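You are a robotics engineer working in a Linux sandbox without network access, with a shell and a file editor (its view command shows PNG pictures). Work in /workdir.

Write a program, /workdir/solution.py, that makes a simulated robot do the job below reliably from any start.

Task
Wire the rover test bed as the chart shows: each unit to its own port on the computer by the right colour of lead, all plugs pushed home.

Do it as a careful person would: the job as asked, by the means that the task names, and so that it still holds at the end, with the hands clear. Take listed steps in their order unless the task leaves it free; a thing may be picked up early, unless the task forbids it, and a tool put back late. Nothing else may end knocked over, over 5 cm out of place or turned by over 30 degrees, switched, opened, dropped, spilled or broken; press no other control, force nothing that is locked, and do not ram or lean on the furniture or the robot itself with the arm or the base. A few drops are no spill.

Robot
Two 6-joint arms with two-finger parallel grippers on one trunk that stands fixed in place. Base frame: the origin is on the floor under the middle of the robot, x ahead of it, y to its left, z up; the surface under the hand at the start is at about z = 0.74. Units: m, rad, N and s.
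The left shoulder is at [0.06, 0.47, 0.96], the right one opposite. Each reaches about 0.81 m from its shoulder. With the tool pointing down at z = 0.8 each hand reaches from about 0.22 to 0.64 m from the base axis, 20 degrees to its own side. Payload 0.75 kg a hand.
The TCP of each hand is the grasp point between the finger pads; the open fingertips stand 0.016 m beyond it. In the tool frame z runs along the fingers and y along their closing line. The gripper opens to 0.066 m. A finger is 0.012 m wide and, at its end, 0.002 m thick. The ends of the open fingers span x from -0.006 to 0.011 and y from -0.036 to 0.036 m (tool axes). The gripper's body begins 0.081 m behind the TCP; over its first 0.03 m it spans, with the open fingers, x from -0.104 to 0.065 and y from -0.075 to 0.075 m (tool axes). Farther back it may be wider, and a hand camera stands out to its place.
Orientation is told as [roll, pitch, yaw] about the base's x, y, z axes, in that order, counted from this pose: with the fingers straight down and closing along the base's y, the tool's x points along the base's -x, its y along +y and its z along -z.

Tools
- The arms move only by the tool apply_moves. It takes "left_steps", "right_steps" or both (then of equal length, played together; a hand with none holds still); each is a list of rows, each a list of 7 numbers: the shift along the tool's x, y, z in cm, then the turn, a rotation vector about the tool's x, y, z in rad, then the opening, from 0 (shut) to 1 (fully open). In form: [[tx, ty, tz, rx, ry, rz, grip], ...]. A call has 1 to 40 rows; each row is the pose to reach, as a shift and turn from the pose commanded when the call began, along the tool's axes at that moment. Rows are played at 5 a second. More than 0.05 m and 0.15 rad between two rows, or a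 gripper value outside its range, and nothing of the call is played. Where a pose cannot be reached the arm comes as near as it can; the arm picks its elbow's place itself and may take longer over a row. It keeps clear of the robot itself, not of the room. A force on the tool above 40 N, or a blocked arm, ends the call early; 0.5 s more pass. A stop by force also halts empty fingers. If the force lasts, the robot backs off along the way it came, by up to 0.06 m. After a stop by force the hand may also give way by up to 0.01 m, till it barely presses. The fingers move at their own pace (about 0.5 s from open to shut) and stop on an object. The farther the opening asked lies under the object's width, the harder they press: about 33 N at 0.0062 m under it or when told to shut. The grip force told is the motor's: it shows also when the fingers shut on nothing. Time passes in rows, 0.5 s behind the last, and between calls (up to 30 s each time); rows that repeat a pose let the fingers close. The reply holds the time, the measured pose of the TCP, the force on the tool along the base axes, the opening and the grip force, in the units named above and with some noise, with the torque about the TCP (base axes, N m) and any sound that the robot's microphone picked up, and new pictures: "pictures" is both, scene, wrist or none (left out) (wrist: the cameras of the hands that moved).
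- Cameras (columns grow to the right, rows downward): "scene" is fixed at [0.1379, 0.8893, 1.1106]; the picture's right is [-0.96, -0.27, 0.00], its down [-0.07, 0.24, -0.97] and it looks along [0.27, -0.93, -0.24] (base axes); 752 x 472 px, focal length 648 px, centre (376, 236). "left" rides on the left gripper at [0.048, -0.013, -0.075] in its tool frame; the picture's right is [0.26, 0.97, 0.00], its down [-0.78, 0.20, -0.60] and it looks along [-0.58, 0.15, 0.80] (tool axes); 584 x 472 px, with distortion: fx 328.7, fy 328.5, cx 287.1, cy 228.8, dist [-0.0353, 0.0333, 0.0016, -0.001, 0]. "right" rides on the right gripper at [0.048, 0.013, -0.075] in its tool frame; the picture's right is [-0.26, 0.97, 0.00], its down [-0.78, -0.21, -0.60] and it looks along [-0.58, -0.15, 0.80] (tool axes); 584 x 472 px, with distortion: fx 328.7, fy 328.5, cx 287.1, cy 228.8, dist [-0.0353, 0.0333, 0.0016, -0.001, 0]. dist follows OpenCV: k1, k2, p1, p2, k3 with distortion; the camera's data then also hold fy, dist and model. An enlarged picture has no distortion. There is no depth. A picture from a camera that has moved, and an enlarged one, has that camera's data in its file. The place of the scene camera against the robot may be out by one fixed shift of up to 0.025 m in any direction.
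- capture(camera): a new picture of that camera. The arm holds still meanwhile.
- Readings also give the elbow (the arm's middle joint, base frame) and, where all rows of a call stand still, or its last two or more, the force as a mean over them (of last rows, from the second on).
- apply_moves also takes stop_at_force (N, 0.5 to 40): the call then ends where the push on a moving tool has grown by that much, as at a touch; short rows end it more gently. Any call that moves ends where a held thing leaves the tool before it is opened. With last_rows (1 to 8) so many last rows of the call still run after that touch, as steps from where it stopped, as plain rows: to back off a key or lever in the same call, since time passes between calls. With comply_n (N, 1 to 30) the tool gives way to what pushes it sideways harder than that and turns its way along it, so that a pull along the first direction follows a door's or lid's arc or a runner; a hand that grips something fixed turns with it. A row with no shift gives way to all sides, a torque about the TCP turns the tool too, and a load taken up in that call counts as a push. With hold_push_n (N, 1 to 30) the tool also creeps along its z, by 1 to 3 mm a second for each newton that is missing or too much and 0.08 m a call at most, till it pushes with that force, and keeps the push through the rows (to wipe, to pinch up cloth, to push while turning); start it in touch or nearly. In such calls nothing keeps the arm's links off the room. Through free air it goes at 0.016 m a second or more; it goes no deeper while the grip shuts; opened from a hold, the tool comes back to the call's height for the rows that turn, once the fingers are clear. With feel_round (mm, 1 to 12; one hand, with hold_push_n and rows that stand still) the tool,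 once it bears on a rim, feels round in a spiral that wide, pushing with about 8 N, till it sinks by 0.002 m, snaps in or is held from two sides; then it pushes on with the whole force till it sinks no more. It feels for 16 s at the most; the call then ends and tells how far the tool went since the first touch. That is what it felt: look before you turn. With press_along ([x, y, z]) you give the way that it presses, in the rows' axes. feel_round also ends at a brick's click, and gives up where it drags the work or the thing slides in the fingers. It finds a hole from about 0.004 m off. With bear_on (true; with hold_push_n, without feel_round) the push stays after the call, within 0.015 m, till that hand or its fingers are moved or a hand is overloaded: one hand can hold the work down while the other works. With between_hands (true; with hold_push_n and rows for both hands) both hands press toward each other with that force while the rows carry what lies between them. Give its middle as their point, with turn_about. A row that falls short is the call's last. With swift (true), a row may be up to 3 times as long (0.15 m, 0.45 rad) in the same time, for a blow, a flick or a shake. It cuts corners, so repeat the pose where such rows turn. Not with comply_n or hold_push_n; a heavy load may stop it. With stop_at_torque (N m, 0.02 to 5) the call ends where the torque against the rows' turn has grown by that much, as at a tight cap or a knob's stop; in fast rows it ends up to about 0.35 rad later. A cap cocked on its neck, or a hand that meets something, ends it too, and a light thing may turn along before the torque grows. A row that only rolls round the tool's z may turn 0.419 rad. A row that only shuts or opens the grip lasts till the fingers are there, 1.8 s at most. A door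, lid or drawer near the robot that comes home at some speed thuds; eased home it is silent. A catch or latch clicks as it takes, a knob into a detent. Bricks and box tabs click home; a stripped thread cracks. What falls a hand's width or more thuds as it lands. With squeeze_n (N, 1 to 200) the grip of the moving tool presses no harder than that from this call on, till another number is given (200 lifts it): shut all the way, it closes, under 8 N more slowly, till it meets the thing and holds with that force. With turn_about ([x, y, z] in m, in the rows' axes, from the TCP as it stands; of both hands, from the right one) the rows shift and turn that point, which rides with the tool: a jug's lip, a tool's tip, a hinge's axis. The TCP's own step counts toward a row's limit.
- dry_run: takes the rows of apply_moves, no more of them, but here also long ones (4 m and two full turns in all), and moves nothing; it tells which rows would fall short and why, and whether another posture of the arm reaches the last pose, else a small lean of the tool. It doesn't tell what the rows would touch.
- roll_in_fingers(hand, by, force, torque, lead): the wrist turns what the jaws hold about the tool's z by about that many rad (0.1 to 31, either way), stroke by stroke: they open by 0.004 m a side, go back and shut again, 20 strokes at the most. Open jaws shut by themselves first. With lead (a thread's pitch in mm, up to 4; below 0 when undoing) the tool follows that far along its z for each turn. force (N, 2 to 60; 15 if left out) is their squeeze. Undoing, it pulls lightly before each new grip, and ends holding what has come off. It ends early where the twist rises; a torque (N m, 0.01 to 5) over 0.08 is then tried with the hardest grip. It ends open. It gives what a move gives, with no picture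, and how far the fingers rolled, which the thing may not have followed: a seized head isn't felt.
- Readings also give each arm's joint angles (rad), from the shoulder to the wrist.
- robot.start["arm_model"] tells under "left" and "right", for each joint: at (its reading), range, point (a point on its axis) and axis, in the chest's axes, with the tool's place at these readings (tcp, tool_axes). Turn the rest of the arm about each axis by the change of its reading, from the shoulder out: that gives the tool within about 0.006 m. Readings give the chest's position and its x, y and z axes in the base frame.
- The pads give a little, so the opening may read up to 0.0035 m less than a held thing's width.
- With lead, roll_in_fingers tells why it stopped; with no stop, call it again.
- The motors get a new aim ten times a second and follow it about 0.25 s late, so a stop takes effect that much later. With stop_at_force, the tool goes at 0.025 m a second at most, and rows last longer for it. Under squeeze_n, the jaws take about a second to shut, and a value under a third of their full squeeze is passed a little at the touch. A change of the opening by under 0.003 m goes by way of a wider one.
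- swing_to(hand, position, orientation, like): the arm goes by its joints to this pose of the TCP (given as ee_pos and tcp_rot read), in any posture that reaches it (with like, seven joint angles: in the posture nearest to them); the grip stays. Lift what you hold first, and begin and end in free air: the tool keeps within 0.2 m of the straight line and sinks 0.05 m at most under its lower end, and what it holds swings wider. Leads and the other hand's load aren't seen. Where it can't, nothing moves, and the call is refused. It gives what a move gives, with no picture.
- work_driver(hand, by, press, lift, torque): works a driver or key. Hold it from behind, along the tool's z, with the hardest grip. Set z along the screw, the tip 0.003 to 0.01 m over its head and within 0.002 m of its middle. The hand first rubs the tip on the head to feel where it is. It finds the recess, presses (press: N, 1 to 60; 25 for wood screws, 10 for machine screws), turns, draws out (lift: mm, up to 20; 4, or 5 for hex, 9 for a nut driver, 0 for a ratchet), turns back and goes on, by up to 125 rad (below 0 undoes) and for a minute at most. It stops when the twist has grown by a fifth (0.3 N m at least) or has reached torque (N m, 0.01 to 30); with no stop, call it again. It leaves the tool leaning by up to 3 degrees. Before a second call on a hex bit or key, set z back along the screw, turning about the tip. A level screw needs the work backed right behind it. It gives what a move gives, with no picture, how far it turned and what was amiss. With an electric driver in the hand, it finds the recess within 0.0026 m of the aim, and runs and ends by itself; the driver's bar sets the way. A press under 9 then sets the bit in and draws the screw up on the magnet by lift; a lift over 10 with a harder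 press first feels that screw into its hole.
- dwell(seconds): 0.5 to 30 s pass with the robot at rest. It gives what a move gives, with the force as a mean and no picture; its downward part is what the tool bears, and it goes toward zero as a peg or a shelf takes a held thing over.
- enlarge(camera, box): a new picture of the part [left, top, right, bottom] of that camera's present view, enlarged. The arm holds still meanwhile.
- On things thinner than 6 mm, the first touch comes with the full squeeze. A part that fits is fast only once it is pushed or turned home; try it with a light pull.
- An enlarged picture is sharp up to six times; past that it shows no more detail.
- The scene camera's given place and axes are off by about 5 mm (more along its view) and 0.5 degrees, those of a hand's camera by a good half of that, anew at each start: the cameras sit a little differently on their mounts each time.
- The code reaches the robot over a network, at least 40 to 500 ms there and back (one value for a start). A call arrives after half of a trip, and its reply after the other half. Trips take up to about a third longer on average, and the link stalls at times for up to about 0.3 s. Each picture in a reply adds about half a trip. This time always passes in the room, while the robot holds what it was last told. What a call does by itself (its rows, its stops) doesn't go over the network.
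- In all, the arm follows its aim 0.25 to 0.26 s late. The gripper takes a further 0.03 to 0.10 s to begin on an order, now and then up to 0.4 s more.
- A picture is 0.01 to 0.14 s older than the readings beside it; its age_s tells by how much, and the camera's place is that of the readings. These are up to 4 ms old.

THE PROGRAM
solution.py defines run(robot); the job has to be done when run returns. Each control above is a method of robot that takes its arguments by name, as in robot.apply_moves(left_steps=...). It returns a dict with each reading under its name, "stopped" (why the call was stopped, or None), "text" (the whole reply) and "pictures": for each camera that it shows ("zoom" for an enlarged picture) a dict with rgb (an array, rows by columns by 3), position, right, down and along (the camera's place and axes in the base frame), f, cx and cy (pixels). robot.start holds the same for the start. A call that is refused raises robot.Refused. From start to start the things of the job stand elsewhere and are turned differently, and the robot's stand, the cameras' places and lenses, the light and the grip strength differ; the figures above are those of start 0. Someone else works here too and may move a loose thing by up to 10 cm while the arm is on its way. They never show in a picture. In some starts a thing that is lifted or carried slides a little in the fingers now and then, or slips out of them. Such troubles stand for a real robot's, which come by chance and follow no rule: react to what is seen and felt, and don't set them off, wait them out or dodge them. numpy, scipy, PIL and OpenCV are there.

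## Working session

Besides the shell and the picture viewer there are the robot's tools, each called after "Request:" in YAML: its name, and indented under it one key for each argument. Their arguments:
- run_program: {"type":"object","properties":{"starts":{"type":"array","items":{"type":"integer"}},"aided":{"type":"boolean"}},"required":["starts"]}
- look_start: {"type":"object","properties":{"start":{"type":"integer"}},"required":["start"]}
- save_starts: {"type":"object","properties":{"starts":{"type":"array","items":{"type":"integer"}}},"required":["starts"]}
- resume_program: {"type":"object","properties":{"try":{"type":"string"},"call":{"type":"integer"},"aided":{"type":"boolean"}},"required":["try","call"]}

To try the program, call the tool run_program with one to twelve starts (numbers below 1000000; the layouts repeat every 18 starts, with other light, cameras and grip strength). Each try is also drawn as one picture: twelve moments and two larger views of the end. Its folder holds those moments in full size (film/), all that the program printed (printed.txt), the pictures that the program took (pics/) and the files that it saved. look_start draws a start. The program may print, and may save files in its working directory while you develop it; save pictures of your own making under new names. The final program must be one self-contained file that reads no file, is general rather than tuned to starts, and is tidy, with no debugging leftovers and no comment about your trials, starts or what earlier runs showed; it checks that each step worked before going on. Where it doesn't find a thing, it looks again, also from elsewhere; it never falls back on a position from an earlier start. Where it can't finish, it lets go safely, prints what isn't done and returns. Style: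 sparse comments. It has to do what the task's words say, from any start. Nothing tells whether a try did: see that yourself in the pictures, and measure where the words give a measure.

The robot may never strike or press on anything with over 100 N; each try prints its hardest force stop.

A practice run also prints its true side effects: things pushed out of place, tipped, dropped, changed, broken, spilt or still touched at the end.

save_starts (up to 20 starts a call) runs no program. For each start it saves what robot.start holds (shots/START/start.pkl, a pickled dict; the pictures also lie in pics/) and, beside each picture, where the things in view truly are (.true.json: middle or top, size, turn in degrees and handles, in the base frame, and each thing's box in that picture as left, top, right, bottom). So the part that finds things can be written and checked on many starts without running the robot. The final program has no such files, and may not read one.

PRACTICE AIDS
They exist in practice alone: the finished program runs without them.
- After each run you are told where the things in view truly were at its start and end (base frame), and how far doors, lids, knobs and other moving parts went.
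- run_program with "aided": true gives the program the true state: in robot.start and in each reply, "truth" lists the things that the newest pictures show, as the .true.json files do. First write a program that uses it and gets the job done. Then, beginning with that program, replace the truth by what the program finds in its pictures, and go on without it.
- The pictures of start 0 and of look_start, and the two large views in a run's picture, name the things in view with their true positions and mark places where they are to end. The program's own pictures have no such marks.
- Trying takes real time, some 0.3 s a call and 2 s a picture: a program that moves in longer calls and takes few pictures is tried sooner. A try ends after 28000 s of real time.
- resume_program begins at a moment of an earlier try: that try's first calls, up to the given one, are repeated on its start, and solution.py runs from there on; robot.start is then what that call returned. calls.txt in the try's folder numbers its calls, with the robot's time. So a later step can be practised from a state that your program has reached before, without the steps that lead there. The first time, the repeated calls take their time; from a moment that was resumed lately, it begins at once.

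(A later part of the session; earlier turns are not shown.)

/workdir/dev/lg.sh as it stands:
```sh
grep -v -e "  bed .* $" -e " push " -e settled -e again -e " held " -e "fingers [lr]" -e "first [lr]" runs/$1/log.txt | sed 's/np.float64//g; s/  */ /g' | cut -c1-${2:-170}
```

```bash
cd /workdir; ls; ls dev; wc -l dev/c_*.py; sh dev/lg.sh 020_start62 200 | tail -60
```

```text
dev
pics
runs
shots
solution.py
start0
view
L.py
an1.py
an10.py
an11.py
an12.py
an13.py
an14.py
an15.py
an16.py
an17.py
an18.py
an19.py
an2.py
an3.py
an4.py
an5.py
an6.py
an7.py
an8.py
an9.py
b.sh
ba0.pkl
ba1.pkl
base.py
beds.pkl
c_arm.py
c_bed.py
c_dbg.py
c_geo.py
c_hand.py
c_job.py
c_lead.py
c_loc.py
c_plug.py
c_view.py
ed.py
ins.py
kin.py
lay.pkl
lg.sh
lib0.py
lst.py
m.py
mkset.py
mont.py
old018.py
old_job1.py
old_job2.py
p.py
plugs.pkl
pu.py
set.pkl
strip.py
t1.py
t10.py
t11.py
t12.py
t2.py
t3.py
t4.py
t5.py
t6.py
t7.py
t8.py
t9.py
tr.sh
x1.py
x2.py
x3.py
  273 dev/c_arm.py
   82 dev/c_bed.py
   31 dev/c_dbg.py
   67 dev/c_geo.py
   46 dev/c_hand.py
  718 dev/c_job.py
  105 dev/c_lead.py
   67 dev/c_loc.py
  177 dev/c_plug.py
  193 dev/c_view.py
 1759 total
 hover [-0.7 0.4 0.1 7.3 1.8 1.9]
#43 near [1.0] 114 [ 1.1 -0.1 -0.9 0.6 0.1 0.2] [-182. 248. 5.8 -0. 1. 16.8]
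 grip [-0.5 -0.9 0.2] 16.00 [ 1.3 -2.4 -0.3]
 tow 295.00 (-145,126,18) 0.04
 survey 221.40 r(-142,113,-43) b(-30,-211,0) b(-79,-43,22) g(-24,-183,141) g(-128,-316,-72) []
#51 inspect BATTERY left 71 0.95 [-0.7 -0. -0.2 -1.2 3.6 -0.7] 295
 order {'red': 12.0, 'blue': 25.7, 'green': 42.0} r113>23:0.0 b-43>180:0.5 b-211>69:5.0 b-43>69:16.0
 plan red 23 left 0.62 lean 45 twist 0 (-142,113,-43) None 
 hover [-1.2 -0.2 0.9 3.8 1. 0.9]
#53 near [1.0] 104 [ 1.9 0.3 -0.8 0. -0.6 -0. ] [-141.3 112.3 6.9 -0. -0. -42.5]
 grip [ 0.3 -0.1 -1.4] 16.00 [ 1.1 -1.4 0.2]
 survey 275.10 b(-31,-212,0) b(-80,-43,22) g(-25,-183,141) g(-133,-317,-78) []
#61 inspect POWER right 71 0.93 [-1.2 0.1 -0.1 0.1 2.2 0.6] 23
 order {'blue': 24.0, 'green': 42.0} b-43>180:0.5 b-212>69:5.0 b-43>69:16.0 g-317>-295:0.0
 plan blue 180 left 4.87 lean 42 twist -30 (-80,-43,22) None 
 hover [ 6.5 0.8 -0.3 -0.9 -0.5 -0.2]
 parting 0 [4.0, 4.0, 4.0, 4.0, 4.0]
#63 near [1.0] 122 [ 1.3 -0.1 -0.1 0. -1.2 0.3] [-72.8 -39.7 6.3 -0. -0.8 22. ]
 grip [ 0.3 0.7 -0.6] 16.20 [-0.4 3.1 0.5]
#64 caught [0 0 0]
 tow 255.00 (-64,-48,-71) 1.64
 survey 332.90 b(-111,-9,-42) g(-21,-182,142) g(-127,-317,-71) []
#72 inspect CAMERA left 70 0.93 [-0.7 0.1 0. -1.4 2.9 -0.8] 180
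 order {'blue': 12.0, 'green': 26.5} b-9>69:0.0 g-317>-295:0.0 g-182>-23:0.0 g-182>-295:18.9
 plan blue 69 left 0.02 lean 33 twist 0 (-111,-9,-42) None 
 hover [ 0.8 3.1 0. 8.1 -1.1 4.4]
#74 near [1.0] 110 [ 0.8 -0.1 -0.3 0.1 0.5 0. ] [-107.7 -8.1 6.1 0.2 0.3 -37.9]
 grip [ 0.9 0.2 -0.3] 16.20 [ 2.2 -1.8 0. ]
 survey 376.40 g(-20,-179,142) g(-125,-313,-70) []
#82 inspect CAMERA left 74 0.97 [-0.5 -0.1 -0.2 -0.4 2.4 -1.7] 69
 order {'green': 24.0} g-313>-295:0.0 g-179>-23:0.0 g-179>-295:19.1 g-313>-23:21.0
 plan green -295 right 0.05 lean 30 twist 0 (-125,-313,-70) None 
#83 bed right 4 20 0.56 [0. 0. 0.] [0. 0. 0.] POOR
 hover [ -2.3 -18. 0.3 -10.4 1.7 -4.6]
#84 near [1.0] 108 [ 5.4 -0.8 -4.6 3.3 1. 1. ] [-142.5 -322.8 0.7 0. 1.7 -73.9]
 grip [-0.4 0.4 0. ] 16.00 [ 4.1 3.8 -0.3]
 tow -295.00 (-20,-179,142) 8.31
#86 bed right 4 32 0.36 [0. 0. 0.] [0. 0. 0.] POOR
#88 bed right 4 34 0.34 [0. 0. 0.] [0. 0. 0.] POOR
 NOSNAP
 NOSNAP
 survey 454.90 g(-24,-189,120) []
#100 inspect RADIO right 47 0.96 [-0.4 0.1 0. -1.1 3.8 -1.4] -295
 order {'green': 12.0} g-189>-23:0.0
 NOPLAN green -23
 survey 454.90 g(-24,-187,117) []
#104 inspect RADIO right 48 0.96 [-0.4 0.1 0. -1. 3.9 -1.4] -295
 order {'green': 12.0} g-187>-23:-3.0
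 NOPLAN green -23
 survey 454.90 g(-24,-188,117) []
#108 inspect RADIO right 49 0.96 [-0.3 0.1 0. -1.1 4. -1.4] -295
 order {'green': 12.0} g-188>-23:-3.0
 NOPLAN green -23
#110 inspect POWER left 66 0.85 [-1.2 -0. -0.1 2.3 1.3 -0.9] 23
#112 inspect DRIVE right 75 1.00 [-0.4 0.2 -0.2 1.3 1.5 2. ] -69
#114 inspect CAMERA left 74 0.97 [-0.3 -0.2 -0.3 -0.4 2.5 -1.6] 69
#116 inspect MOTOR right 76 1.00 [-0.4 0.1 -0.2 -0.1 3. 0.4] -180
#118 inspect CAMERA left 71 0.93 [-0.7 0.1 0. -1.3 2.6 -1. ] 180
#120 inspect BATTERY left 72 0.95 [-0.8 0. -0.2 -1.3 3.5 -0.1] 295
#122 inspect RADIO right 49 0.96 [-0.1 0. -0.3 -1.5 4.1 -1.9] -295
```

```bash
cd /workdir; cat dev/c_job.py
```

```text
Move = namedtuple("Move", "cost arm lean twist plug socket spot by_cable", defaults=[np.inf] + [None] * 7)
LEANS = np.arange(24, 46, 3) * DEG
RELAY_LEANS = np.arange(-18, 46, 6) * DEG
TWISTS = np.array([0, 20, -20, 30, -30]) * DEG
FLAT_GRIP = 14.5  # a narrower grip holds a plug that is on its side
DETOUR = 8.0  # the cost of having to lay a plug down once more
MAX_STEPS, MAX_FAILURES, MAX_PUSHES = 60, 10, 4


class Wiring:
    def __init__(self, robot):
        self.arms = [Arm(robot, "left"), Arm(robot, "right")]
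        self.troubles = Trouble, robot.Refused, ValueError, cv2.error
        self.loose = {colour: [] for colour in CHART}
        self.cables = {colour: np.zeros((0, 3)) for colour in CHART}
        self.plugged, self.in_work, self.least_score = [], None, PLUG_SCORE
        self.failures, self.failures_in_place, self.pushes = (dict.fromkeys(SOCKETS, 0) for _ in range(3))
        self.relays, self.draws = ({socket: [] for socket in SOCKETS} for _ in range(2))

    # Looking

    def stand(self, arm, place=(240, 310, 1090), yaw=-50, lean=-10):
        """Takes an empty hand to a pose of the base frame, given as for the left side."""
        target = inverse(arm.bed) @ hand_pose(np.multiply(place, (1, arm.sign, 1)), yaw * arm.sign * DEG, lean * DEG)
        if np.abs(target - arm.tool).max() > 15 or arm.opening < FULL_OPENING:
            arm.opening = FULL_OPENING
            arm.travel(target, pace=40)

    def stand_back(self):
        for arm in self.arms:
            self.stand(arm)

    def prepare(self):
        """Measures each hand's camera and finds the bed with it."""
        for arm in sorted(self.arms, key=lambda arm: -arm.sign * arm.tool[1, 3]):
            self.stand(arm, (310, 360, 1020), 0, 0)
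        for arm in [arm for arm in self.arms if not arm.obstacles]:
            for spot in (((380, 480, 870), 20, 0), ((300, 420, 930), 0, -25), ((300, 200, 930), -20, -25),
                         ((340, 520, 870), 40, -15)):
                self.stand(arm, *spot)
                if calibrate_camera(arm):
                    break
            for x, y, z in ((370, 100, 900), (360, 30, 920), (370, 200, 900), (320, 100, 980), (320, 250, 980)):
                self.stand(arm, (x, max(0, y + arm.sign * self.arms[0].bed[1, 3]), z), -10, 10)
                if first_sight(arm):
                    break
            else:
                raise Trouble("the test bed was not found")
            self.note_obstacles(arm)
            for y, yaw, lean in ((100, -10, 40), (240, 10, 15)):
                target = hand_pose((-70, y * arm.sign, 75), yaw * arm.sign * DEG, lean * DEG)
                if arm.strain(target) < np.inf:
                    arm.travel(target)
                    self.look(arm)
            self.stand(arm)

    def note_obstacles(self, *arms):
        plugs = [tuple(apply(seat(socket), [(-55, -9, -9), (0, 9, 7)])) for socket in self.plugged]
        for arm in arms:
            arm.obstacles = [PLATE] + CASES + FITTINGS + SURROUNDINGS + plugs

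    def seated(self):
        return [(socket.colour, seat(socket)) for socket in self.plugged]

    def free_sockets(self, colour):
        return [socket for socket in CHART[colour] if socket not in self.plugged]

    def wired(self):
        return [colour for colour in CHART if not self.free_sockets(colour)]

    def look(self, arm):
        view = arm.look()
        sight_bed(arm, view, self.seated())
        return view

    def hide_seated(self, view, camera):
        for colour, plug in self.seated():
            hide_plug(view, view.free, inverse(camera) @ plug, colour, 3)

    def note_plugs(self, sights):
        """Brings the loose plugs and their cables up to date with some pictures and their cameras."""
        def shown(points):
            rows = [view.shows(apply(inverse(camera), points)) for view, camera in sights]
            return np.array(rows, bool).reshape(len(sights), len(points))

        for view, camera in sights:
            self.hide_seated(view, camera)
        for colour in CHART:
            found = [(score - np.linalg.norm((camera - plug)[:3, 3]) / 1500, plug) for view, camera in sights
                     for score, plug in find_plugs(view, camera, colour, self.least_score)]
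            earlier = [plug for plug in self.loose[colour] if colour_share(plug, colour, sights) > 0.85
                       or not shown(apply(plug, corners((-45, -14, 0), (5, 14, 7)))).all(1).any()]
            plugs = []
            for plug in [plug for _, plug in sorted(found, key=lambda item: -item[0])] + earlier:
                if all(apart(plug, other) > 22 for other in plugs):
                    plugs.append(plug)
            self.loose[colour] = plugs[:len(self.free_sockets(colour))]
            cable = [self.cables[colour][~shown(self.cables[colour]).any(0)]]
            self.cables[colour] = np.vstack(cable + [cable_points(view, camera, colour) for view, camera in sights])
            if len(plugs) != len(self.loose[colour]): trace("EXTRA", colour, *[f"{s:.2f}{brief(p)}" for s, p in found], *map(brief, earlier)) #D

    def missing(self, colour):
        return len(self.free_sockets(colour)) - len(self.loose[colour])

    def look_closer(self, plug):
        around = apply(plug, corners((-50, -20, 0), (15, 20, 7)))
        arms = [arm for arm in self.arms if arm.shows(around, arm.tool)]
        self.note_plugs([(arm.look(apply(plug, MIDDLE), 4), arm.camera) for arm in arms])

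    def survey(self):
        self.stand_back()
        sights = [(self.look(arm), arm.camera) for arm in self.arms]
        for socket in [socket for socket in self.plugged if colour_share(seat(socket), socket.colour, sights) < 0.6]:
            self.check(socket)
            self.stand_back()
        before = dict(self.loose)
        self.note_plugs(sights)
        doubtful = [plug for colour in CHART for plug in self.loose[colour]
                    if self.crowding(plug, colour) > 2 or plug[0, 0] < 0]
        for plug in doubtful + [plug for colour in CHART if self.missing(colour) for plug in before[colour]]:
            self.look_closer(plug)
        trace("survey", max(arm.reply["time"] for arm in self.arms), *[f"{c[0]}({p[0,3]:.0f},{p[1,3]:.0f},{heading(p)/DEG:.0f})" for c in CHART for p in self.loose[c]], [c for c in CHART if self.missing(c)])

    def search(self):
        """Looks from other places till no plug is missing; tells whether one was."""
        needed = any(self.missing(colour) for colour in CHART)
        spots = (((330, 380, 1020), 10, 0), ((330, 110, 1000), -25, 0), ((260, 150, 1020), -20, -22),
                 ((280, 430, 1020), 15, -22), ((420, 470, 1000), 25, 0), ((380, 230, 920), 0, 0))
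        for spot, arm in itertools.product(spots, self.arms):
            if any(self.missing(colour) for colour in CHART):
                trace("search", arm.side, spot)
                self.stand(arm, *spot)
                self.note_plugs([(self.look(arm), arm.camera)])
                self.stand(arm)
        return needed

    def sight_held(self, arm, colour):
        """Measures how the plug sits in the fingers and where the bed is."""
        if arm.width < 10:
            raise Trouble("the plug has slipped out")
        view = arm.look(apply(arm.tool @ arm.held, (0, 0, 2)), 1.7)
        ahead = unit(arm.held[:3, 0] * (1, 0, 1))
        expected = inverse(arm.mount) @ pose(arm.held[:3, 3] * (1, 0, 1), np.c_[ahead, EY, np.cross(ahead, EY)])
        fit = fit_held(view, expected, colour)
        if fit is None: trace("  NOHELD", view=view, data=dict(colour=colour, expected=expected)) #D
        if fit is None:
            raise Trouble("the plug does not sit well in the fingers")
        trace("  held", fit.count, fit.share, apply(inverse(arm.mount @ fit.pose), PINCH), rotvec(inverse(expected) @ fit.pose) / DEG, fit.rating, view=view, fits=[fit], data=dict(colour=colour, expected=expected))
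        arm.held = arm.mount @ fit.pose
        sight_bed(arm, view, self.seated() + [(colour, arm.tool @ arm.held)])

    # Planning

    def grip_cost(self, arm, plug, lean, twist=0.0):
        held, opening = squared(plug, twist), opening_for(twist)
        tool = gripping(held, lean)
        cost = arm.strain(tool, opening)
        if cost == np.inf or np.inf in (arm.strain(backed_off(tool)), arm.strain(gripping(lifted(held), lean))):
            return np.inf
        points = apply(tool, hand_points(opening))
        for other in itertools.chain(*self.loose.values()):
            if 10 < apart(plug, other) < 130:
                cost += max(0, 4 - box_distance(apply(inverse(other), points), (-36, -8.5, -7), (8, 8.5, 7)).min())
        return 0.6 * cost

    def best_grip(self, arm, plug, lean):
        """The cost of taking a plug, and the twist of the fingers that goes with it."""
        best = np.inf, 0.0
        for twist in TWISTS:
            if 14 * twist ** 2 < best[0]:
                best = min(best, (14 * twist ** 2 + self.grip_cost(arm, plug, lean, twist), twist))
        return best

    def socket_grips(self, socket):
        """The cost, arm and lean of each way to reach a socket, the best first."""
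        grips = []
        for arm, lean in itertools.product(self.arms, LEANS):
            cost = max(arm.strain(gripping(seat(socket, x), lean)) for x in (-45, 0))
            if cost < np.inf and arm.joints_for(gripping(seat(socket, 10), lean), np.zeros(6)) is not None:
                grips.append((cost + ((lean - 32 * DEG) / 0.3) ** 2, arm, lean))
        return sorted(grips, key=lambda grip: grip[0])

    def direct_move(self, plug, socket, grips):
        best = Move()
        for cost, arm, lean in grips:
            if cost < best.cost - 0.1:
                extra, twist = self.best_grip(arm, plug, lean)
                best = Move(cost + extra, arm, lean, twist, plug, socket) if cost + extra < best.cost else best
        return best

    def other_end(self, plug, colour):
        ends = [seat(socket) for socket in CHART[colour] if socket in self.plugged]
        ends += [other for other in self.loose[colour] if apart(plug, other) > 20]
        return ends[0] if ends else None

    def crowding(self, plug, colour):
        """A cost for other leads that lie close to a plug."""
        cables = np.vstack([self.cables[other] for other in CHART if other != colour])
        gap = box_distance(apply(inverse(plug), cables), (-30, -8, -20), (0, 8, 20)).min(initial=99)
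        return np.clip(25 - gap, 0, 25) / 10

    def relay_spots(self, plug, socket, spread):
        """Places to lay a plug down, each with a cost, the best first."""
        colour, spots = socket.colour, []
        other, loops = self.other_end(plug, colour), self.wired() + [self.in_work.colour]
        for middle in np.array(list(itertools.product((-75, -100, -130, -165, -200), range(-330, 331, 30), [7]))):
            spot = lying(middle, 0 if other is None else resting_yaw(middle, other, socket))
            cost = (apart(spot, plug) + apart(spot, seat(socket))) / 200 + heading(spot) ** 2
            cost += self.crowding(spot, colour) + cover_cost(spot, colour, loops)
            cost += sum(4 * (apart(spot, tried) < 45) for tried in self.relays[socket])
            if other is not None:
                cost += max(0, apart(spot, other) - spread) / 15 + max(0, 80 - apart(spot, other)) / 10
            spots.append((cost, spot))
        return sorted(spots, key=lambda item: item[0])[:60]

    def relay_move(self, plug, socket, grips, spread=290):
        """Lays the plug down where it can be taken better, within about spread of the lead's other end."""
        picks = [(cost + abs(lean - 0.3), arm, lean, twist) for arm, lean in itertools.product(self.arms, RELAY_LEANS)
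                 for cost, twist in [self.best_grip(arm, plug, lean)] if cost < np.inf]
        picks.sort(key=lambda pick: pick[0])
        best, detour = Move(), DETOUR if len(self.loose[socket.colour]) == 2 else 2 * DETOUR
        for cost, spot in self.relay_spots(plug, socket, spread):
            onward = None
            for pick, arm, lean, twist in picks:
                if cost + pick + (onward or 0) > best.cost - 0.3:
                    break
                laying, turn = self.best_grip(arm, spot, lean)
                if laying < np.inf and onward is None:
                    onward = max(self.direct_move(squared(spot, yaw), socket, grips).cost for yaw in (-0.2, 0.2))
                    onward = min(onward, detour + abs(apply(arm.bed, spot[:3, 3])[1]) / 20)
                total = cost + pick + laying / 2 + (onward or 0)
                if total < best.cost:
                    best = Move(total, arm, lean, twist, plug, socket, squared(spot, turn))
        return best

    def easing_move(self, plug, socket):
        """Brings the other end of a spread lead nearer, so that the cable turns this plug less; None if it cannot."""
        other, onward = self.other_end(plug, socket.colour), mate(socket)
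        if len(self.loose[socket.colour]) < 2 or apart(plug, other) < 200 or len(self.relays[onward]) > 1:
            return None
        move = self.relay_move(other, onward, self.socket_grips(onward), 160)
        return move if move.arm else None

    def cable_move(self, plug, socket, grips):
        """Draws the plug along the table by its cable, to where it can be taken."""
        colour, wired, options = socket.colour, self.wired(), []
        anchors = [apply(seat(other), REAR) for other in CHART[colour] if other in self.plugged]
        for length, hold in zip(range(20, 999, 20), along_cable(self.cables[colour], plug)[1::2]):
            holding = cover_cost(hold, colour, wired) + 3 * self.crowding(hold, colour) + length / 100
            holding += sum(3 * (apart(hold, tried) < 30) for tried in self.draws[socket])
            for turn, pull in itertools.product(np.arange(-80, 81, 40) * DEG, (50, 90, 130, 170)):
                point = apply(turned(hold, turn * EZ), MIDDLE - pull * EX)
                left = towed(plug, point, 0.9 * length)
                cost = holding + pull / 100 + cover_cost(left, colour, wired) + self.crowding(left, colour)
                cost += cover_cost(lying(point, 0), colour, wired) + 20 * (apart(left, plug) < 30)
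                if all(np.linalg.norm(point - anchor) < 0.85 * (LEAD_LENGTH - length) for anchor in anchors):
                    options.append((cost, hold, lying(point, heading(hold) + turn / 3), left))
        best = Move()
        for cost, hold, end, left in sorted(options, key=lambda option: option[0])[:80]:
            for arm, lean, twist in itertools.product(self.arms, (0.2, 0, -0.2), (0, np.pi)):
                total = cost
                for T in (hold, end):
                    total += self.grip_cost(arm, squared(T, twist), lean) if total < best.cost - 0.3 else np.inf
                if total < best.cost:
                    total += min(5, self.direct_move(left, socket, grips).cost / 2)
                    best = Move(total, arm, lean, twist, hold, socket, end, True) if total < best.cost else best
< truncated lines 267-426 >
...et] % 3], 0, 1 + (self.crowding(plug, colour) > 1.2) * 1.5)
        roll = wrap(4 * np.arctan2(plug[2, 1], plug[2, 2])) / 4
        held = turned(squared(plug, move.twist), np.sign(roll) * np.clip(abs(roll) - 0.15, 0, 0.5) * EX)
        if arm.strain(gripping(held, move.lean, np.add(place, 3 * EZ)), opening) == np.inf:
            held = squared(plug, move.twist)
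        self.shut_on(arm, gripping(held, move.lean, place), above, opening)
        if not 11.5 < arm.width < 18:
            raise Trouble(f"the fingers did not close on the {colour} plug alone")
        arm.held = inverse(arm.tool) @ held

    def draw(self, move):
        """Takes the cable where it lies on the table and pulls it along."""
        arm, colour = move.arm, move.socket.colour
        hold, end = (squared(T, move.twist) for T in (move.plug, move.spot))
        arm.travel(backed_off(gripping(hold, move.lean)))
        x, y, _ = (apply(inverse(hold), cable_points(self.look(arm), arm.camera, colour)) - MIDDLE).T
        near = (np.abs(x) < 16) & (np.abs(y) < 20)
        if near.sum() < 8:
            raise Trouble(f"the {colour} cable is not where it was seen")
        slope, aside = np.polyfit(x[near], y[near], 1)
        trace("  cable", near.sum(), slope, aside)
        hold = turned(hold @ pose(aside * EY), np.clip(slope, -0.3, 0.3) * EZ)
        self.shut_on(arm, gripping(hold, move.lean, MIDDLE - 1.5 * EZ), 18, 24)
        if arm.width > 8:
            raise Trouble(f"the fingers closed on more than the {colour} cable")
        arm.go(*[gripping(T, move.lean, MIDDLE + 5 * EZ) for T in (hold, end)], pace=8, touching=True)
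        trace("  drawn", arm.width, arm.force)
        self.let_go(arm)

    def pick(self, move, view):
        arm = move.arm
        covered = self.part_leads(move, view)
        if not covered:
            arm.opening = max(44, opening_for(move.twist) + 4)
            arm.go(backed_off(gripping(squared(move.plug, move.twist), move.lean), 28), pace=12)
        self.grasp(move, 12 if covered else 14)
        if covered and self.caught_lead(arm, move.socket.colour):
            arm.held = None
            raise Trouble("another lead lies between the fingers")
        plug = arm.tool @ arm.held
        arm.go(plug @ pose((-5, 0, 8)) @ inverse(arm.held), lifted(squared(plug)) @ inverse(arm.held), pace=15)
        if arm.width < FLAT_GRIP:
            raise Trouble("the plug has slipped out" if arm.width < 11.5 else "the plug lay on its side")

    def let_go(self, arm):
        arm.held = None
        arm.set_opening(max(arm.opening, PICK_OPENING))
        if arm.tool[2, 3] < 100:
            ways = backed_off(arm.tool), pose((-20, 0, 45)) @ arm.tool, pose(30 * EZ) @ arm.tool
            arm.go(next((T for T in ways if arm.strain(T) < np.inf), ways[-1]), pace=12, touching=True)

    def lay(self, arm, spot):
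        if arm.tool[2, 3] > 40:
            arm.travel(pose((CARRY_Z - 7) * EZ) @ spot @ inverse(arm.held), pace=20)
        arm.go(pose(12 * EZ) @ spot @ inverse(arm.held), pace=15)
        arm.go(pose((1.5 if arm.width > FLAT_GRIP else 14) * EZ) @ spot @ inverse(arm.held), pace=5, touching=True)
        self.let_go(arm)

    def tow(self, move):
        """Carries the plug past its socket where that draws the lead's other end to a better place."""
        arm, colour = move.arm, move.socket.colour
        other, onward = self.loose[colour][0], mate(move.socket)
        grips = self.socket_grips(onward)

        def target(y):
            return pose((-46, y, CARRY_Z)) @ inverse(arm.held)

        def cost(y):
            left = towed(other, (-85, y, 0), TOW_LENGTH)
            hindrance = cover_cost(left, colour, self.wired()) + self.crowding(left, colour) / 2
            reach = min(5, self.direct_move(left, onward, grips).cost / 2)
            return hindrance + reach + abs(y - move.socket.y) / 100 + arm.strain(target(y)) / 10

        y = min(move.socket.y + np.sign(move.socket.y - other[1, 3]) * np.arange(0, 176, 25), key=cost)
        trace("  tow", y, brief(towed(other, (-85, y, 0), TOW_LENGTH)), cost(y))
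        if y != move.socket.y:
            arm.travel(target(y), pace=20)

    def push(self, arm, socket, aside=(0, 0, 0), forces=(0, 1.5, 4, 7, 10, 13, 16, 19, 19)):
        """Pushes the plug on, harder step by step, till it snaps home or proves to stand on the rim."""
        length = TIPS[socket.colour][0]
        arm.heard, depth = "", max(-length - 1, (arm.tool @ arm.held)[0, 3])
        for force in forces:
            target = pose(aside) @ seat(socket, depth + 2.5) @ inverse(arm.held)
            arm.press(target, apply(arm.held, length * EX), force)
            depth = (arm.tool @ arm.held)[0, 3]
            trace("  push", force, offset(inverse(seat(socket)) @ arm.tool @ arm.held) / U, arm.force, arm.heard)
            LOG.append((arm.side, arm.q, arm.aim_q, arm.friction.copy(), arm.force, arm.reply[arm.side + "_wrist_torque"], arm.chain.forward(arm.q)[1])) #D
            if "snap" in arm.heard or np.linalg.norm(arm.force) > 31 or (force > 5 and depth < -(length + 2.5) / 2):
                break
        arm.follow([arm.q], touching=True)
        return "snap" in arm.heard

    def plug_in(self, arm, socket):
        colour, length = socket.colour, TIPS[socket.colour][0]

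        def before(gap, aside=(0, 0, 0)):
            return pose(aside) @ seat(socket, -length - gap) @ inverse(arm.held)

        last = len(self.free_sockets(colour)) == 1
        arm.travel(before(38, (CARRY_Z - SOCKET_Z) * EZ), 20, (35 if last else 0, 25, 0, 60, 120))
        for aside in np.array([(0, 0, 0), (0, 0, 0), (0, 0, 1.2), (0, 0, -1.2), (0, 1.2, 0), (0, -1.2, 0)]):
            arm.go(before(22))
            self.sight_held(arm, colour)
            if not -27 < apply(inverse(arm.held), PINCH)[0] < -8 or arm.joints_for(before(-length - 5), arm.q) is None:
                raise Trouble(f"the {colour} plug has slid in the fingers")
            arm.go(before(6, aside), pace=5)
            self.sight_held(arm, colour)
            was = offset(inverse(seat(socket)) @ arm.tool @ arm.held @ pose(length * EX)) / U #D
            arm.settle(before(2.5, aside), apply(arm.held, length * EX), (1.5, 0.55, 0.55), 6)
            trace("  settled", was, apply(inverse(seat(socket)) @ arm.tool @ arm.held, length * EX), arm.q)
            if self.push(arm, socket, aside):
                break
            trace("  NOSNAP")
            arm.go(pose(-5 * EX) @ arm.tool, before(5), pace=3, touching=True)
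        else:
            raise Trouble(f"the {colour} plug did not go into {socket.label}")
        self.plugged.append(socket)
        self.let_go(arm)
        self.note_obstacles(*self.arms)

    def viewer(self, socket, most_slant):
        """An arm whose camera shows the socket well, moved there if need be."""
        around = apply(seat(socket), corners((-40, -16, -12), (0, 16, 12)))

        def slant(arm, tool):
            return abs(unit((tool @ arm.mount - seat(socket))[:3, 3])[1]) if arm.shows(around, tool) else np.inf

        arm = min(self.arms, key=lambda arm: slant(arm, arm.tool))
        if slant(arm, arm.tool) > most_slant:
            if most_slant == 0.7: return None #D
            arm, other = sorted(self.arms, key=lambda arm: -arm.sign * (arm.bed @ seat(socket))[1, 3])
            self.stand(other)
            tools = [seat(socket) @ pose(turn=-arm.sign * yaw * DEG * EZ) @ hand_pose((-x, 0, 200), 0, 0)
                     for yaw in (15, 30, 0, 45) for x in (130, 90)]
            arm.travel(min(tools, key=lambda tool: arm.strain(tool) + slant(arm, tool)))
            self.look(arm)
        return arm

    def inspect(self, socket):
        """How far the plug stands out of its socket: None where it is not in it, infinite where that is not seen."""
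        for slant in (0.65, 0):
            arm = self.viewer(socket, slant)
            zoom = np.linalg.norm((arm.camera - seat(socket))[:3, 3]) / 100
            view = arm.look(apply(seat(socket), (-10, 0, 0)), zoom)
            bed = sight_bed(arm, view, self.seated())
            if bed is None:
                continue
            if colour_share(seat(socket), socket.colour, [(view, inverse(bed.pose))]) < 0.3:
                trace("  EMPTY", socket.colour, socket.y)
                return None
            image, free = view.cutout(socket.colour), view.only(socket.colour).free
            fit = max((fit_plug(view, image, free, bed.pose @ seat(socket, x), weights(3, 0.1, 0.02, 0.04, 0.05, 0.05))
                       for x in (0, -4, -8)), key=lambda fit: fit.count)
            trace("  inspect", socket.label, arm.side, fit.count, fit.share, offset(inverse(bed.pose @ seat(socket)) @ fit.pose) / U, socket.y, view=view, fits=[fit, bed], data=dict(colour=socket.colour, camera=inverse(bed.pose), plug=seat(socket)))
            if fit.share > 0.6 and fit.count > 20:
                return -(inverse(bed.pose) @ fit.pose)[0, 3]
        return np.inf

    def check(self, socket):
        """Tells whether the plug can be left as it is; one that stands out is pushed in again."""
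        gap = self.inspect(socket)
        if gap is not None and gap < 1.2 + 0.3 * self.pushes[socket]:
            return True
        print(f"The {socket.colour} plug is not home in {socket.label} on the {socket.unit}.")
        self.pushes[socket] = 0 if gap is None else self.pushes[socket] + 1
        if self.pushes[socket] > MAX_PUSHES:
            return True
        self.plugged.remove(socket)
        self.note_obstacles(*self.arms)
        if gap is not None:
            try:
                self.push_again(socket, min(gap, 6))
            finally:
                self.plugged.append(socket)
                self.note_obstacles(*self.arms)
        return False

    def check_all(self):
        return all(self.check(socket) for socket in sorted(self.plugged, key=lambda socket: abs(socket.y)))

    def push_again(self, socket, gap):
        self.stand_back()
        move = self.direct_move(seat(socket, -gap), socket, self.socket_grips(socket))
        arm = move.arm
        if arm is None:
            raise Trouble(f"{socket.label} on the {socket.unit} is out of reach")
        arm.opening = PICK_OPENING + 4
        for distance in (55, 22):
            arm.travel(backed_off(gripping(move.plug, move.lean), distance), pace=distance / 2)
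            self.look(arm)
        self.grasp(move._replace(twist=0.0), 12)
        arm.held = inverse(arm.tool) @ seat(socket, (arm.tool @ arm.held)[0, 3])
        self.push(arm, socket, forces=(0, 4, 7, 10) + (13, 16) * (gap > 4 or self.pushes[socket] > 1))
        self.let_go(arm)

    def carry_out(self, move):
        colour = move.socket.colour
        if move.by_cable:
            self.draws[move.socket].append(move.plug)
            self.failures_in_place[move.socket] = 0
            return self.draw(move)
        move, view = self.approach(move)
        self.pick(move, view)
        self.failures_in_place[move.socket] = 0
        self.loose[colour] = [plug for plug in self.loose[colour] if plug is not move.plug]
        if move.spot is not None:
            self.relays[move.socket].append(move.spot)
            self.loose[colour].append(move.spot)
            return self.lay(move.arm, move.spot)
        if self.loose[colour]:
            self.tow(move)
        return self.plug_in(move.arm, move.socket)

    def put_down(self, arm):
        plug = arm.tool @ arm.held
        spots = [lying((min(plug[0, 3] - 14, x), plug[1, 3] + y * arm.sign, 7), heading(plug))
                 for y in (0, 40, 80, -40, 120, -80) for x in (-95, -70, -120)]
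        spots.sort(key=lambda spot: cover_cost(spot, self.in_work.colour, self.wired()))
        askew = inverse(gripping(pose(10 * EZ), 0.5))  # for a plug that cannot be brought level
        for held, spot in itertools.product((arm.held, askew), spots):
            if arm.strain(pose(3 * EZ) @ spot @ inverse(held)) < np.inf:
                arm.held = held
                return self.lay(arm, spot)
        raise Trouble("there is no place to put the plug down")

    def recover(self, arm):
        """Frees a hand that is down at the work, laying down what it holds if it can."""
        for attempt in range(4):
            try:
                arm.follow([arm.q], touching=True)
                if attempt < 2 and arm.held is not None and arm.width > 10:
                    return self.put_down(arm)
                return self.let_go(arm)
            except self.troubles as trouble:
                print(f"While letting go: {trouble}.")

    def step(self):
        """Does the next thing that is needed; tells whether there may be more to do."""
        if not all(arm.obstacles for arm in self.arms):
            self.prepare()
        self.survey()
        if 0 < len(self.plugged) < 8 and self.viewer(self.plugged[-1], 0.7): self.inspect(self.plugged[-1]) #D
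        if len(self.plugged) == len(SOCKETS):
            return not self.check_all()
        move = self.choose()
        if (move is None or self.missing(move.socket.colour) or not self.plugged) and self.search():
            move = self.choose()
        if move is None:
            self.least_score -= 0.1
            return self.least_score > 0.3 or not self.check_all()
        try:
            self.carry_out(move)
        except self.troubles:
            self.failures[move.socket] += 1
            self.failures_in_place[move.socket] += 1
            raise
        return True

    def attempt(self, action):
        """Gives what the action gives; after a trouble it frees the hands and gives True."""
        try:
            return action()
        except self.troubles as trouble:
            print(f"A step did not work: {trouble}.")
            trace("TROUBLE", trouble)
            if not isinstance(trouble, Trouble): import traceback; trace(traceback.format_exc()) #D
        for arm in self.arms:
            if arm.tool[2, 3] < 200:
                self.recover(arm)
        return True

    def wire(self):
        for action, tries in ((self.step, MAX_STEPS), (self.stand_back, 4)):
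            for _ in range(tries):
                if action == self.step and (sum(self.failures.values()) > 12 or _ > 30): break #D
                if not self.attempt(action):
                    break
        undone = [socket for socket in SOCKETS if socket not in self.plugged or self.pushes[socket] > MAX_PUSHES]
        for socket in undone:
            print(f"Not done: the {socket.colour} plug is not home in {socket.label} on the {socket.unit}.")
        if not undone:
            print("All eight plugs are home.")


def run(robot):
    import time; t0 = time.time() #D
    job = Wiring(robot)
    try:
        job.wire()
    finally:
        pickle.dump(LOG, open("log.pkl", "wb")) #D
        print(len(job.plugged), "plugged", round(time.time() - t0), "s real", round(time.process_time()), "cpu") #D
```

```bash
cd /workdir; sed -n 262,430p dev/c_job.py
```

```text
                for T in (hold, end):
                    total += self.grip_cost(arm, squared(T, twist), lean) if total < best.cost - 0.3 else np.inf
                if total < best.cost:
                    total += min(5, self.direct_move(left, socket, grips).cost / 2)
                    best = Move(total, arm, lean, twist, hold, socket, end, True) if total < best.cost else best
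        return best

    def taken_in_place(self, colour):
        """The loose plugs of a lead but for a far one, which its other end will draw along."""
        plugs = sorted(self.loose[colour], key=lambda plug: -plug[1, 3] * side_of(colour))
        return plugs[:1] + [plug for plug in plugs[1:] if plug[1, 3] * side_of(colour) > 0]

    def hindrance(self, first, later):
        """A cost for wiring one lead before another."""
        cost = sum(cover_cost(plug, later, [first]) + 3 * any(beneath(plug, socket) for socket in CHART[first])
                   for plug in self.taken_in_place(later))
        if is_wide(first):  # a wide arc sweeps its half of the table
            cost += sum(2.5 * (plug[1, 3] * side_of(first) > 0) for plug in self.loose[later])
        elif not is_wide(later):  # a towed lead sweeps along what lies in its bend
            tow = max((abs(plug[1, 3] - socket.y) for plug in self.loose[first] for socket in CHART[first]), default=0)
            swept = sum(encircled(plug, self.cables[first]) for plug in self.loose[later])
            cost += swept * np.clip((tow - TOW_LENGTH) / 20, 0, 3)
        return cost

    def lead_costs(self):
        """For each lead, how much the leads will hinder each other at best if it is wired next."""
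        colours = [colour for colour in CHART if self.free_sockets(colour)]
        cover = {pair: self.hindrance(*pair) for pair in itertools.permutations(colours, 2)}
        costs = dict.fromkeys(colours, np.inf)
        for order in itertools.permutations(colours):
            cost = sum(cover[pair] for pair in itertools.combinations(order, 2))
            costs[order[0]] = min(costs[order[0]], cost + 12 * len(self.free_sockets(order[0])))
        return costs

    def order_cost(self, plug, socket):
        """A cost for earlier failures and for what this move would do to the lead's other end."""
        other = self.other_end(plug, socket.colour)
        cost = 2 * self.failures[socket] - 3 * (socket == self.in_work) + 8 * trapped(plug, socket.colour, self.wired())
        if other is None or len(self.loose[socket.colour]) == 1:
            return cost + 30 * (other is None)
        side = np.sign((plug - other)[:3, 3] @ np.cross(EZ, plug[:3, 0] + other[:3, 0] + 0.7 * EX))
        crossed = (side > 0) != (socket == CHART[socket.colour][0])
        passing = np.clip(80 - side * (socket.y - other[1, 3]), 0, 100) / 20
        left = towed(other, (-85, socket.y, 0), TOW_LENGTH)
        return cost + 16 * crossed + passing + apart(left, other) / 200 + 4 * beneath(left, socket)

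    def in_the_way(self, plug, own, socket):
        """Whether a plug meant for its own socket has to be laid aside before another socket is wired."""
        if len(self.relays[own]) > 2 or not any(plug is other for other in self.taken_in_place(own.colour)):
            return False
        return beneath(plug, socket) or trapped(plug, own.colour, [socket.colour])

    def plan(self, plug, socket, aside=False):
        grips, move = self.socket_grips(socket), Move()
        stuck = trapped(plug, socket.colour, self.wired()) and len(self.draws[socket]) < 4
        if stuck or self.failures_in_place[socket] >= 2:
            move = self.cable_move(plug, socket, grips)
        if not move.arm and not aside:
            move = self.direct_move(plug, socket, grips)
        if grips and not move.by_cable and move.cost > grips[0][0] + 6 + 3 * len(self.relays[socket]):
            move = min(move, self.relay_move(plug, socket, grips), key=lambda move: move.cost)
            if move.cost > DETOUR and not aside:
                move = self.easing_move(plug, socket) or move
        if not move.arm:
            move = self.cable_move(plug, socket, grips)
        if move.arm: trace("plan", socket.colour, socket.y, move.arm.side, move.cost, "lean", round(move.lean / DEG), "twist", round(move.twist / DEG), brief(move.plug), None if move.spot is None else brief(move.spot), "CABLE" if move.by_cable else "", "ASIDE" if aside else "") #D
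        else: trace("NOPLAN", socket.colour, socket.y) #D
        return move

    def choose(self):
        lead_costs = self.lead_costs()
        pairs = [(plug, socket) for colour in CHART for socket in self.free_sockets(colour)
                 for plug in self.loose[colour] if self.failures[socket] < MAX_FAILURES]
        pairs.sort(key=lambda pair: lead_costs[pair[1].colour] + self.order_cost(*pair))
        trace("order", {c: round(float(v), 1) for c, v in lead_costs.items()}, *[f"{s.colour[0]}{p[1,3]:.0f}>{s.y}:{self.order_cost(p, s):.1f}" for p, s in pairs[:4]])
        for plug, socket in pairs:
            self.in_work = socket
            asides = (self.plan(*pair, aside=True) for pair in pairs if pair[0] is not plug and self.in_the_way(*pair, socket))
            move = next((move for move in asides if move.arm), None) or self.plan(plug, socket)
            if move.arm:
                return move
        return None

    # Handling

    def approach(self, move):
        """Brings a hand over the plug; gives the move anew for where the plug lies now, and the picture."""
        colour = move.socket.colour
        for _ in range(3):
            arm = move.arm
            arm.travel(backed_off(gripping(squared(move.plug, move.twist), move.lean), 50 / np.cos(move.lean)))
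            view = self.look(arm)
            self.hide_seated(view, arm.camera)
            found = [plug for _, plug in find_plugs(view, arm.camera, colour) if apart(plug, move.plug) < 60]
            plug = min(found, key=lambda plug: apart(plug, move.plug), default=None)
            if plug is None: trace("  NOTFOUND", view=view, data=dict(colour=colour, camera=arm.camera, plug=move.plug)) #D
            plug = refit_plug(view, arm.camera, move.plug, colour) if plug is None else plug
            if plug is None:
                raise Trouble(f"the {colour} plug is not where it was seen")
            trace("  hover", offset(inverse(move.plug) @ plug) / U)
            self.loose[colour] = [plug if other is move.plug else other for other in self.loose[colour]]
            still = apart(plug, move.plug) < 20 and abs(wrap(heading(plug) - heading(move.plug))) < 0.3
            if not still or self.grip_cost(arm, plug, move.lean, move.twist) == np.inf:
                move = self.plan(plug, move.socket, move.spot is not None)
            else:
                move = move._replace(plug=plug)
            if move.plug is not plug:
                break
            if move.arm is not arm:
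                self.stand(arm)
            elif still:
                return move, view
        raise Trouble(f"the {colour} plug does not lie as it was seen")

    def part_leads(self, move, view):
        """Where another lead may hang over the plug, comes down with shut fingers and spreads them under it."""
        arm, plug = move.arm, squared(move.plug, move.twist)
        T = inverse(arm.camera) @ plug
        leads, outside = np.any(view.other_leads(move.socket.colour), 0), np.ones_like(view.grey)
        cover(view, outside, apply(T, np.vstack([corners((-30, -22, 7), (-8, 22, 7)), corners((-48, -24, 36), (-14, 24, 36))])), 1)
        if (leads * view.free * (outside == 0)).sum() < 40:
            return False
        gaps = cv2.distanceTransform((~leads).astype(np.uint8), cv2.DIST_L2, 5) * T[2, 3] / view.f

        def room(y):
            return min(4, sample(gaps, view.project(apply(T, np.linspace((-20, y, 8), (-28, y, 36), 12)))).min())

        sides = sorted((0, 6, -6, 12, -12), key=lambda y: abs(y) / 12 - room(y))
        y, z = sides[self.failures[move.socket] % 2], 12 + 4.8 * abs(np.sin(move.lean))
        trace("  parting", y, [round(float(room(y)), 1) for y in sides])
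        arm.set_opening(0)
        stops = [gripping(plug, move.lean, place) for place in ((-24, y, 38), (-17, y, z), (-17, 0, z))]
        arm.go(*stops[:2], pace=5)
        for stop in stops[1:]:
            arm.settle(stop, PINCH, (3, 3, 1.5), 2)
        arm.set_opening(opening_for(move.twist) + 4)
        return True

    def caught_lead(self, arm, colour):
        """Whether another lead runs between the fingers: it then crosses their rim an odd number of times."""
        view, up = arm.look(), TIP_OUTER + 40 * REAR_SLOPE
        ends = [on_finger(np.multiply(point, (1, 0.5, 1)), side, arm.width) for point, side in
                ((up, 1), (TIP_OUTER, 1), (TIP_OUTER, -1), (up, -1))]
        rim = view.project(apply(inverse(arm.mount), np.vstack([np.linspace(a, b, 60) for a, b in zip(ends, ends[1:])])))
        crossings = [(np.diff(np.convolve(sample(lead.astype(np.float32), rim), np.ones(5)) > 2.5).sum() // 2)
                     for lead in view.other_leads(colour)]
        for x in rim: cv2.circle(view.rgb, tuple(x.astype(int).tolist()), 1, (255, 0, 255)) #D
        trace("  caught", np.array(crossings), view=view)
        return any(count % 2 for count in crossings)

    def shut_on(self, arm, target, above, opening=PICK_OPENING):
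        arm.opening = opening
        arm.go(backed_off(target, above), target, pace=4)
        arm.settle(target, PINCH, (1.5, 1.5, 1), 3)
        miss = apply(arm.tool, PINCH) - apply(target, PINCH) #D
        arm.set_opening(0)
        trace("  grip", miss, arm.width, arm.force)

    def grasp(self, move, above):
        """Finds the plug from close by and shuts the fingers on it, coming from that far above."""
        arm, colour, opening = move.arm, move.socket.colour, opening_for(move.twist)
        plug = refit_plug(arm.look(apply(move.plug, MIDDLE), 2), arm.camera, move.plug, colour)
        if plug is None:
            raise Trouble(f"the {colour} plug is not seen well")
        place = ((-15, -18, -13)[self.failures[move.socket] % 3], 0, 1 + (self.crowding(plug, colour) > 1.2) * 1.5)
        roll = wrap(4 * np.arctan2(plug[2, 1], plug[2, 2])) / 4
        held = turned(squared(plug, move.twist), np.sign(roll) * np.clip(abs(roll) - 0.15, 0, 0.5) * EX)
        if arm.strain(gripping(held, move.lean, np.add(place, 3 * EZ)), opening) == np.inf:
            held = squared(plug, move.twist)
```

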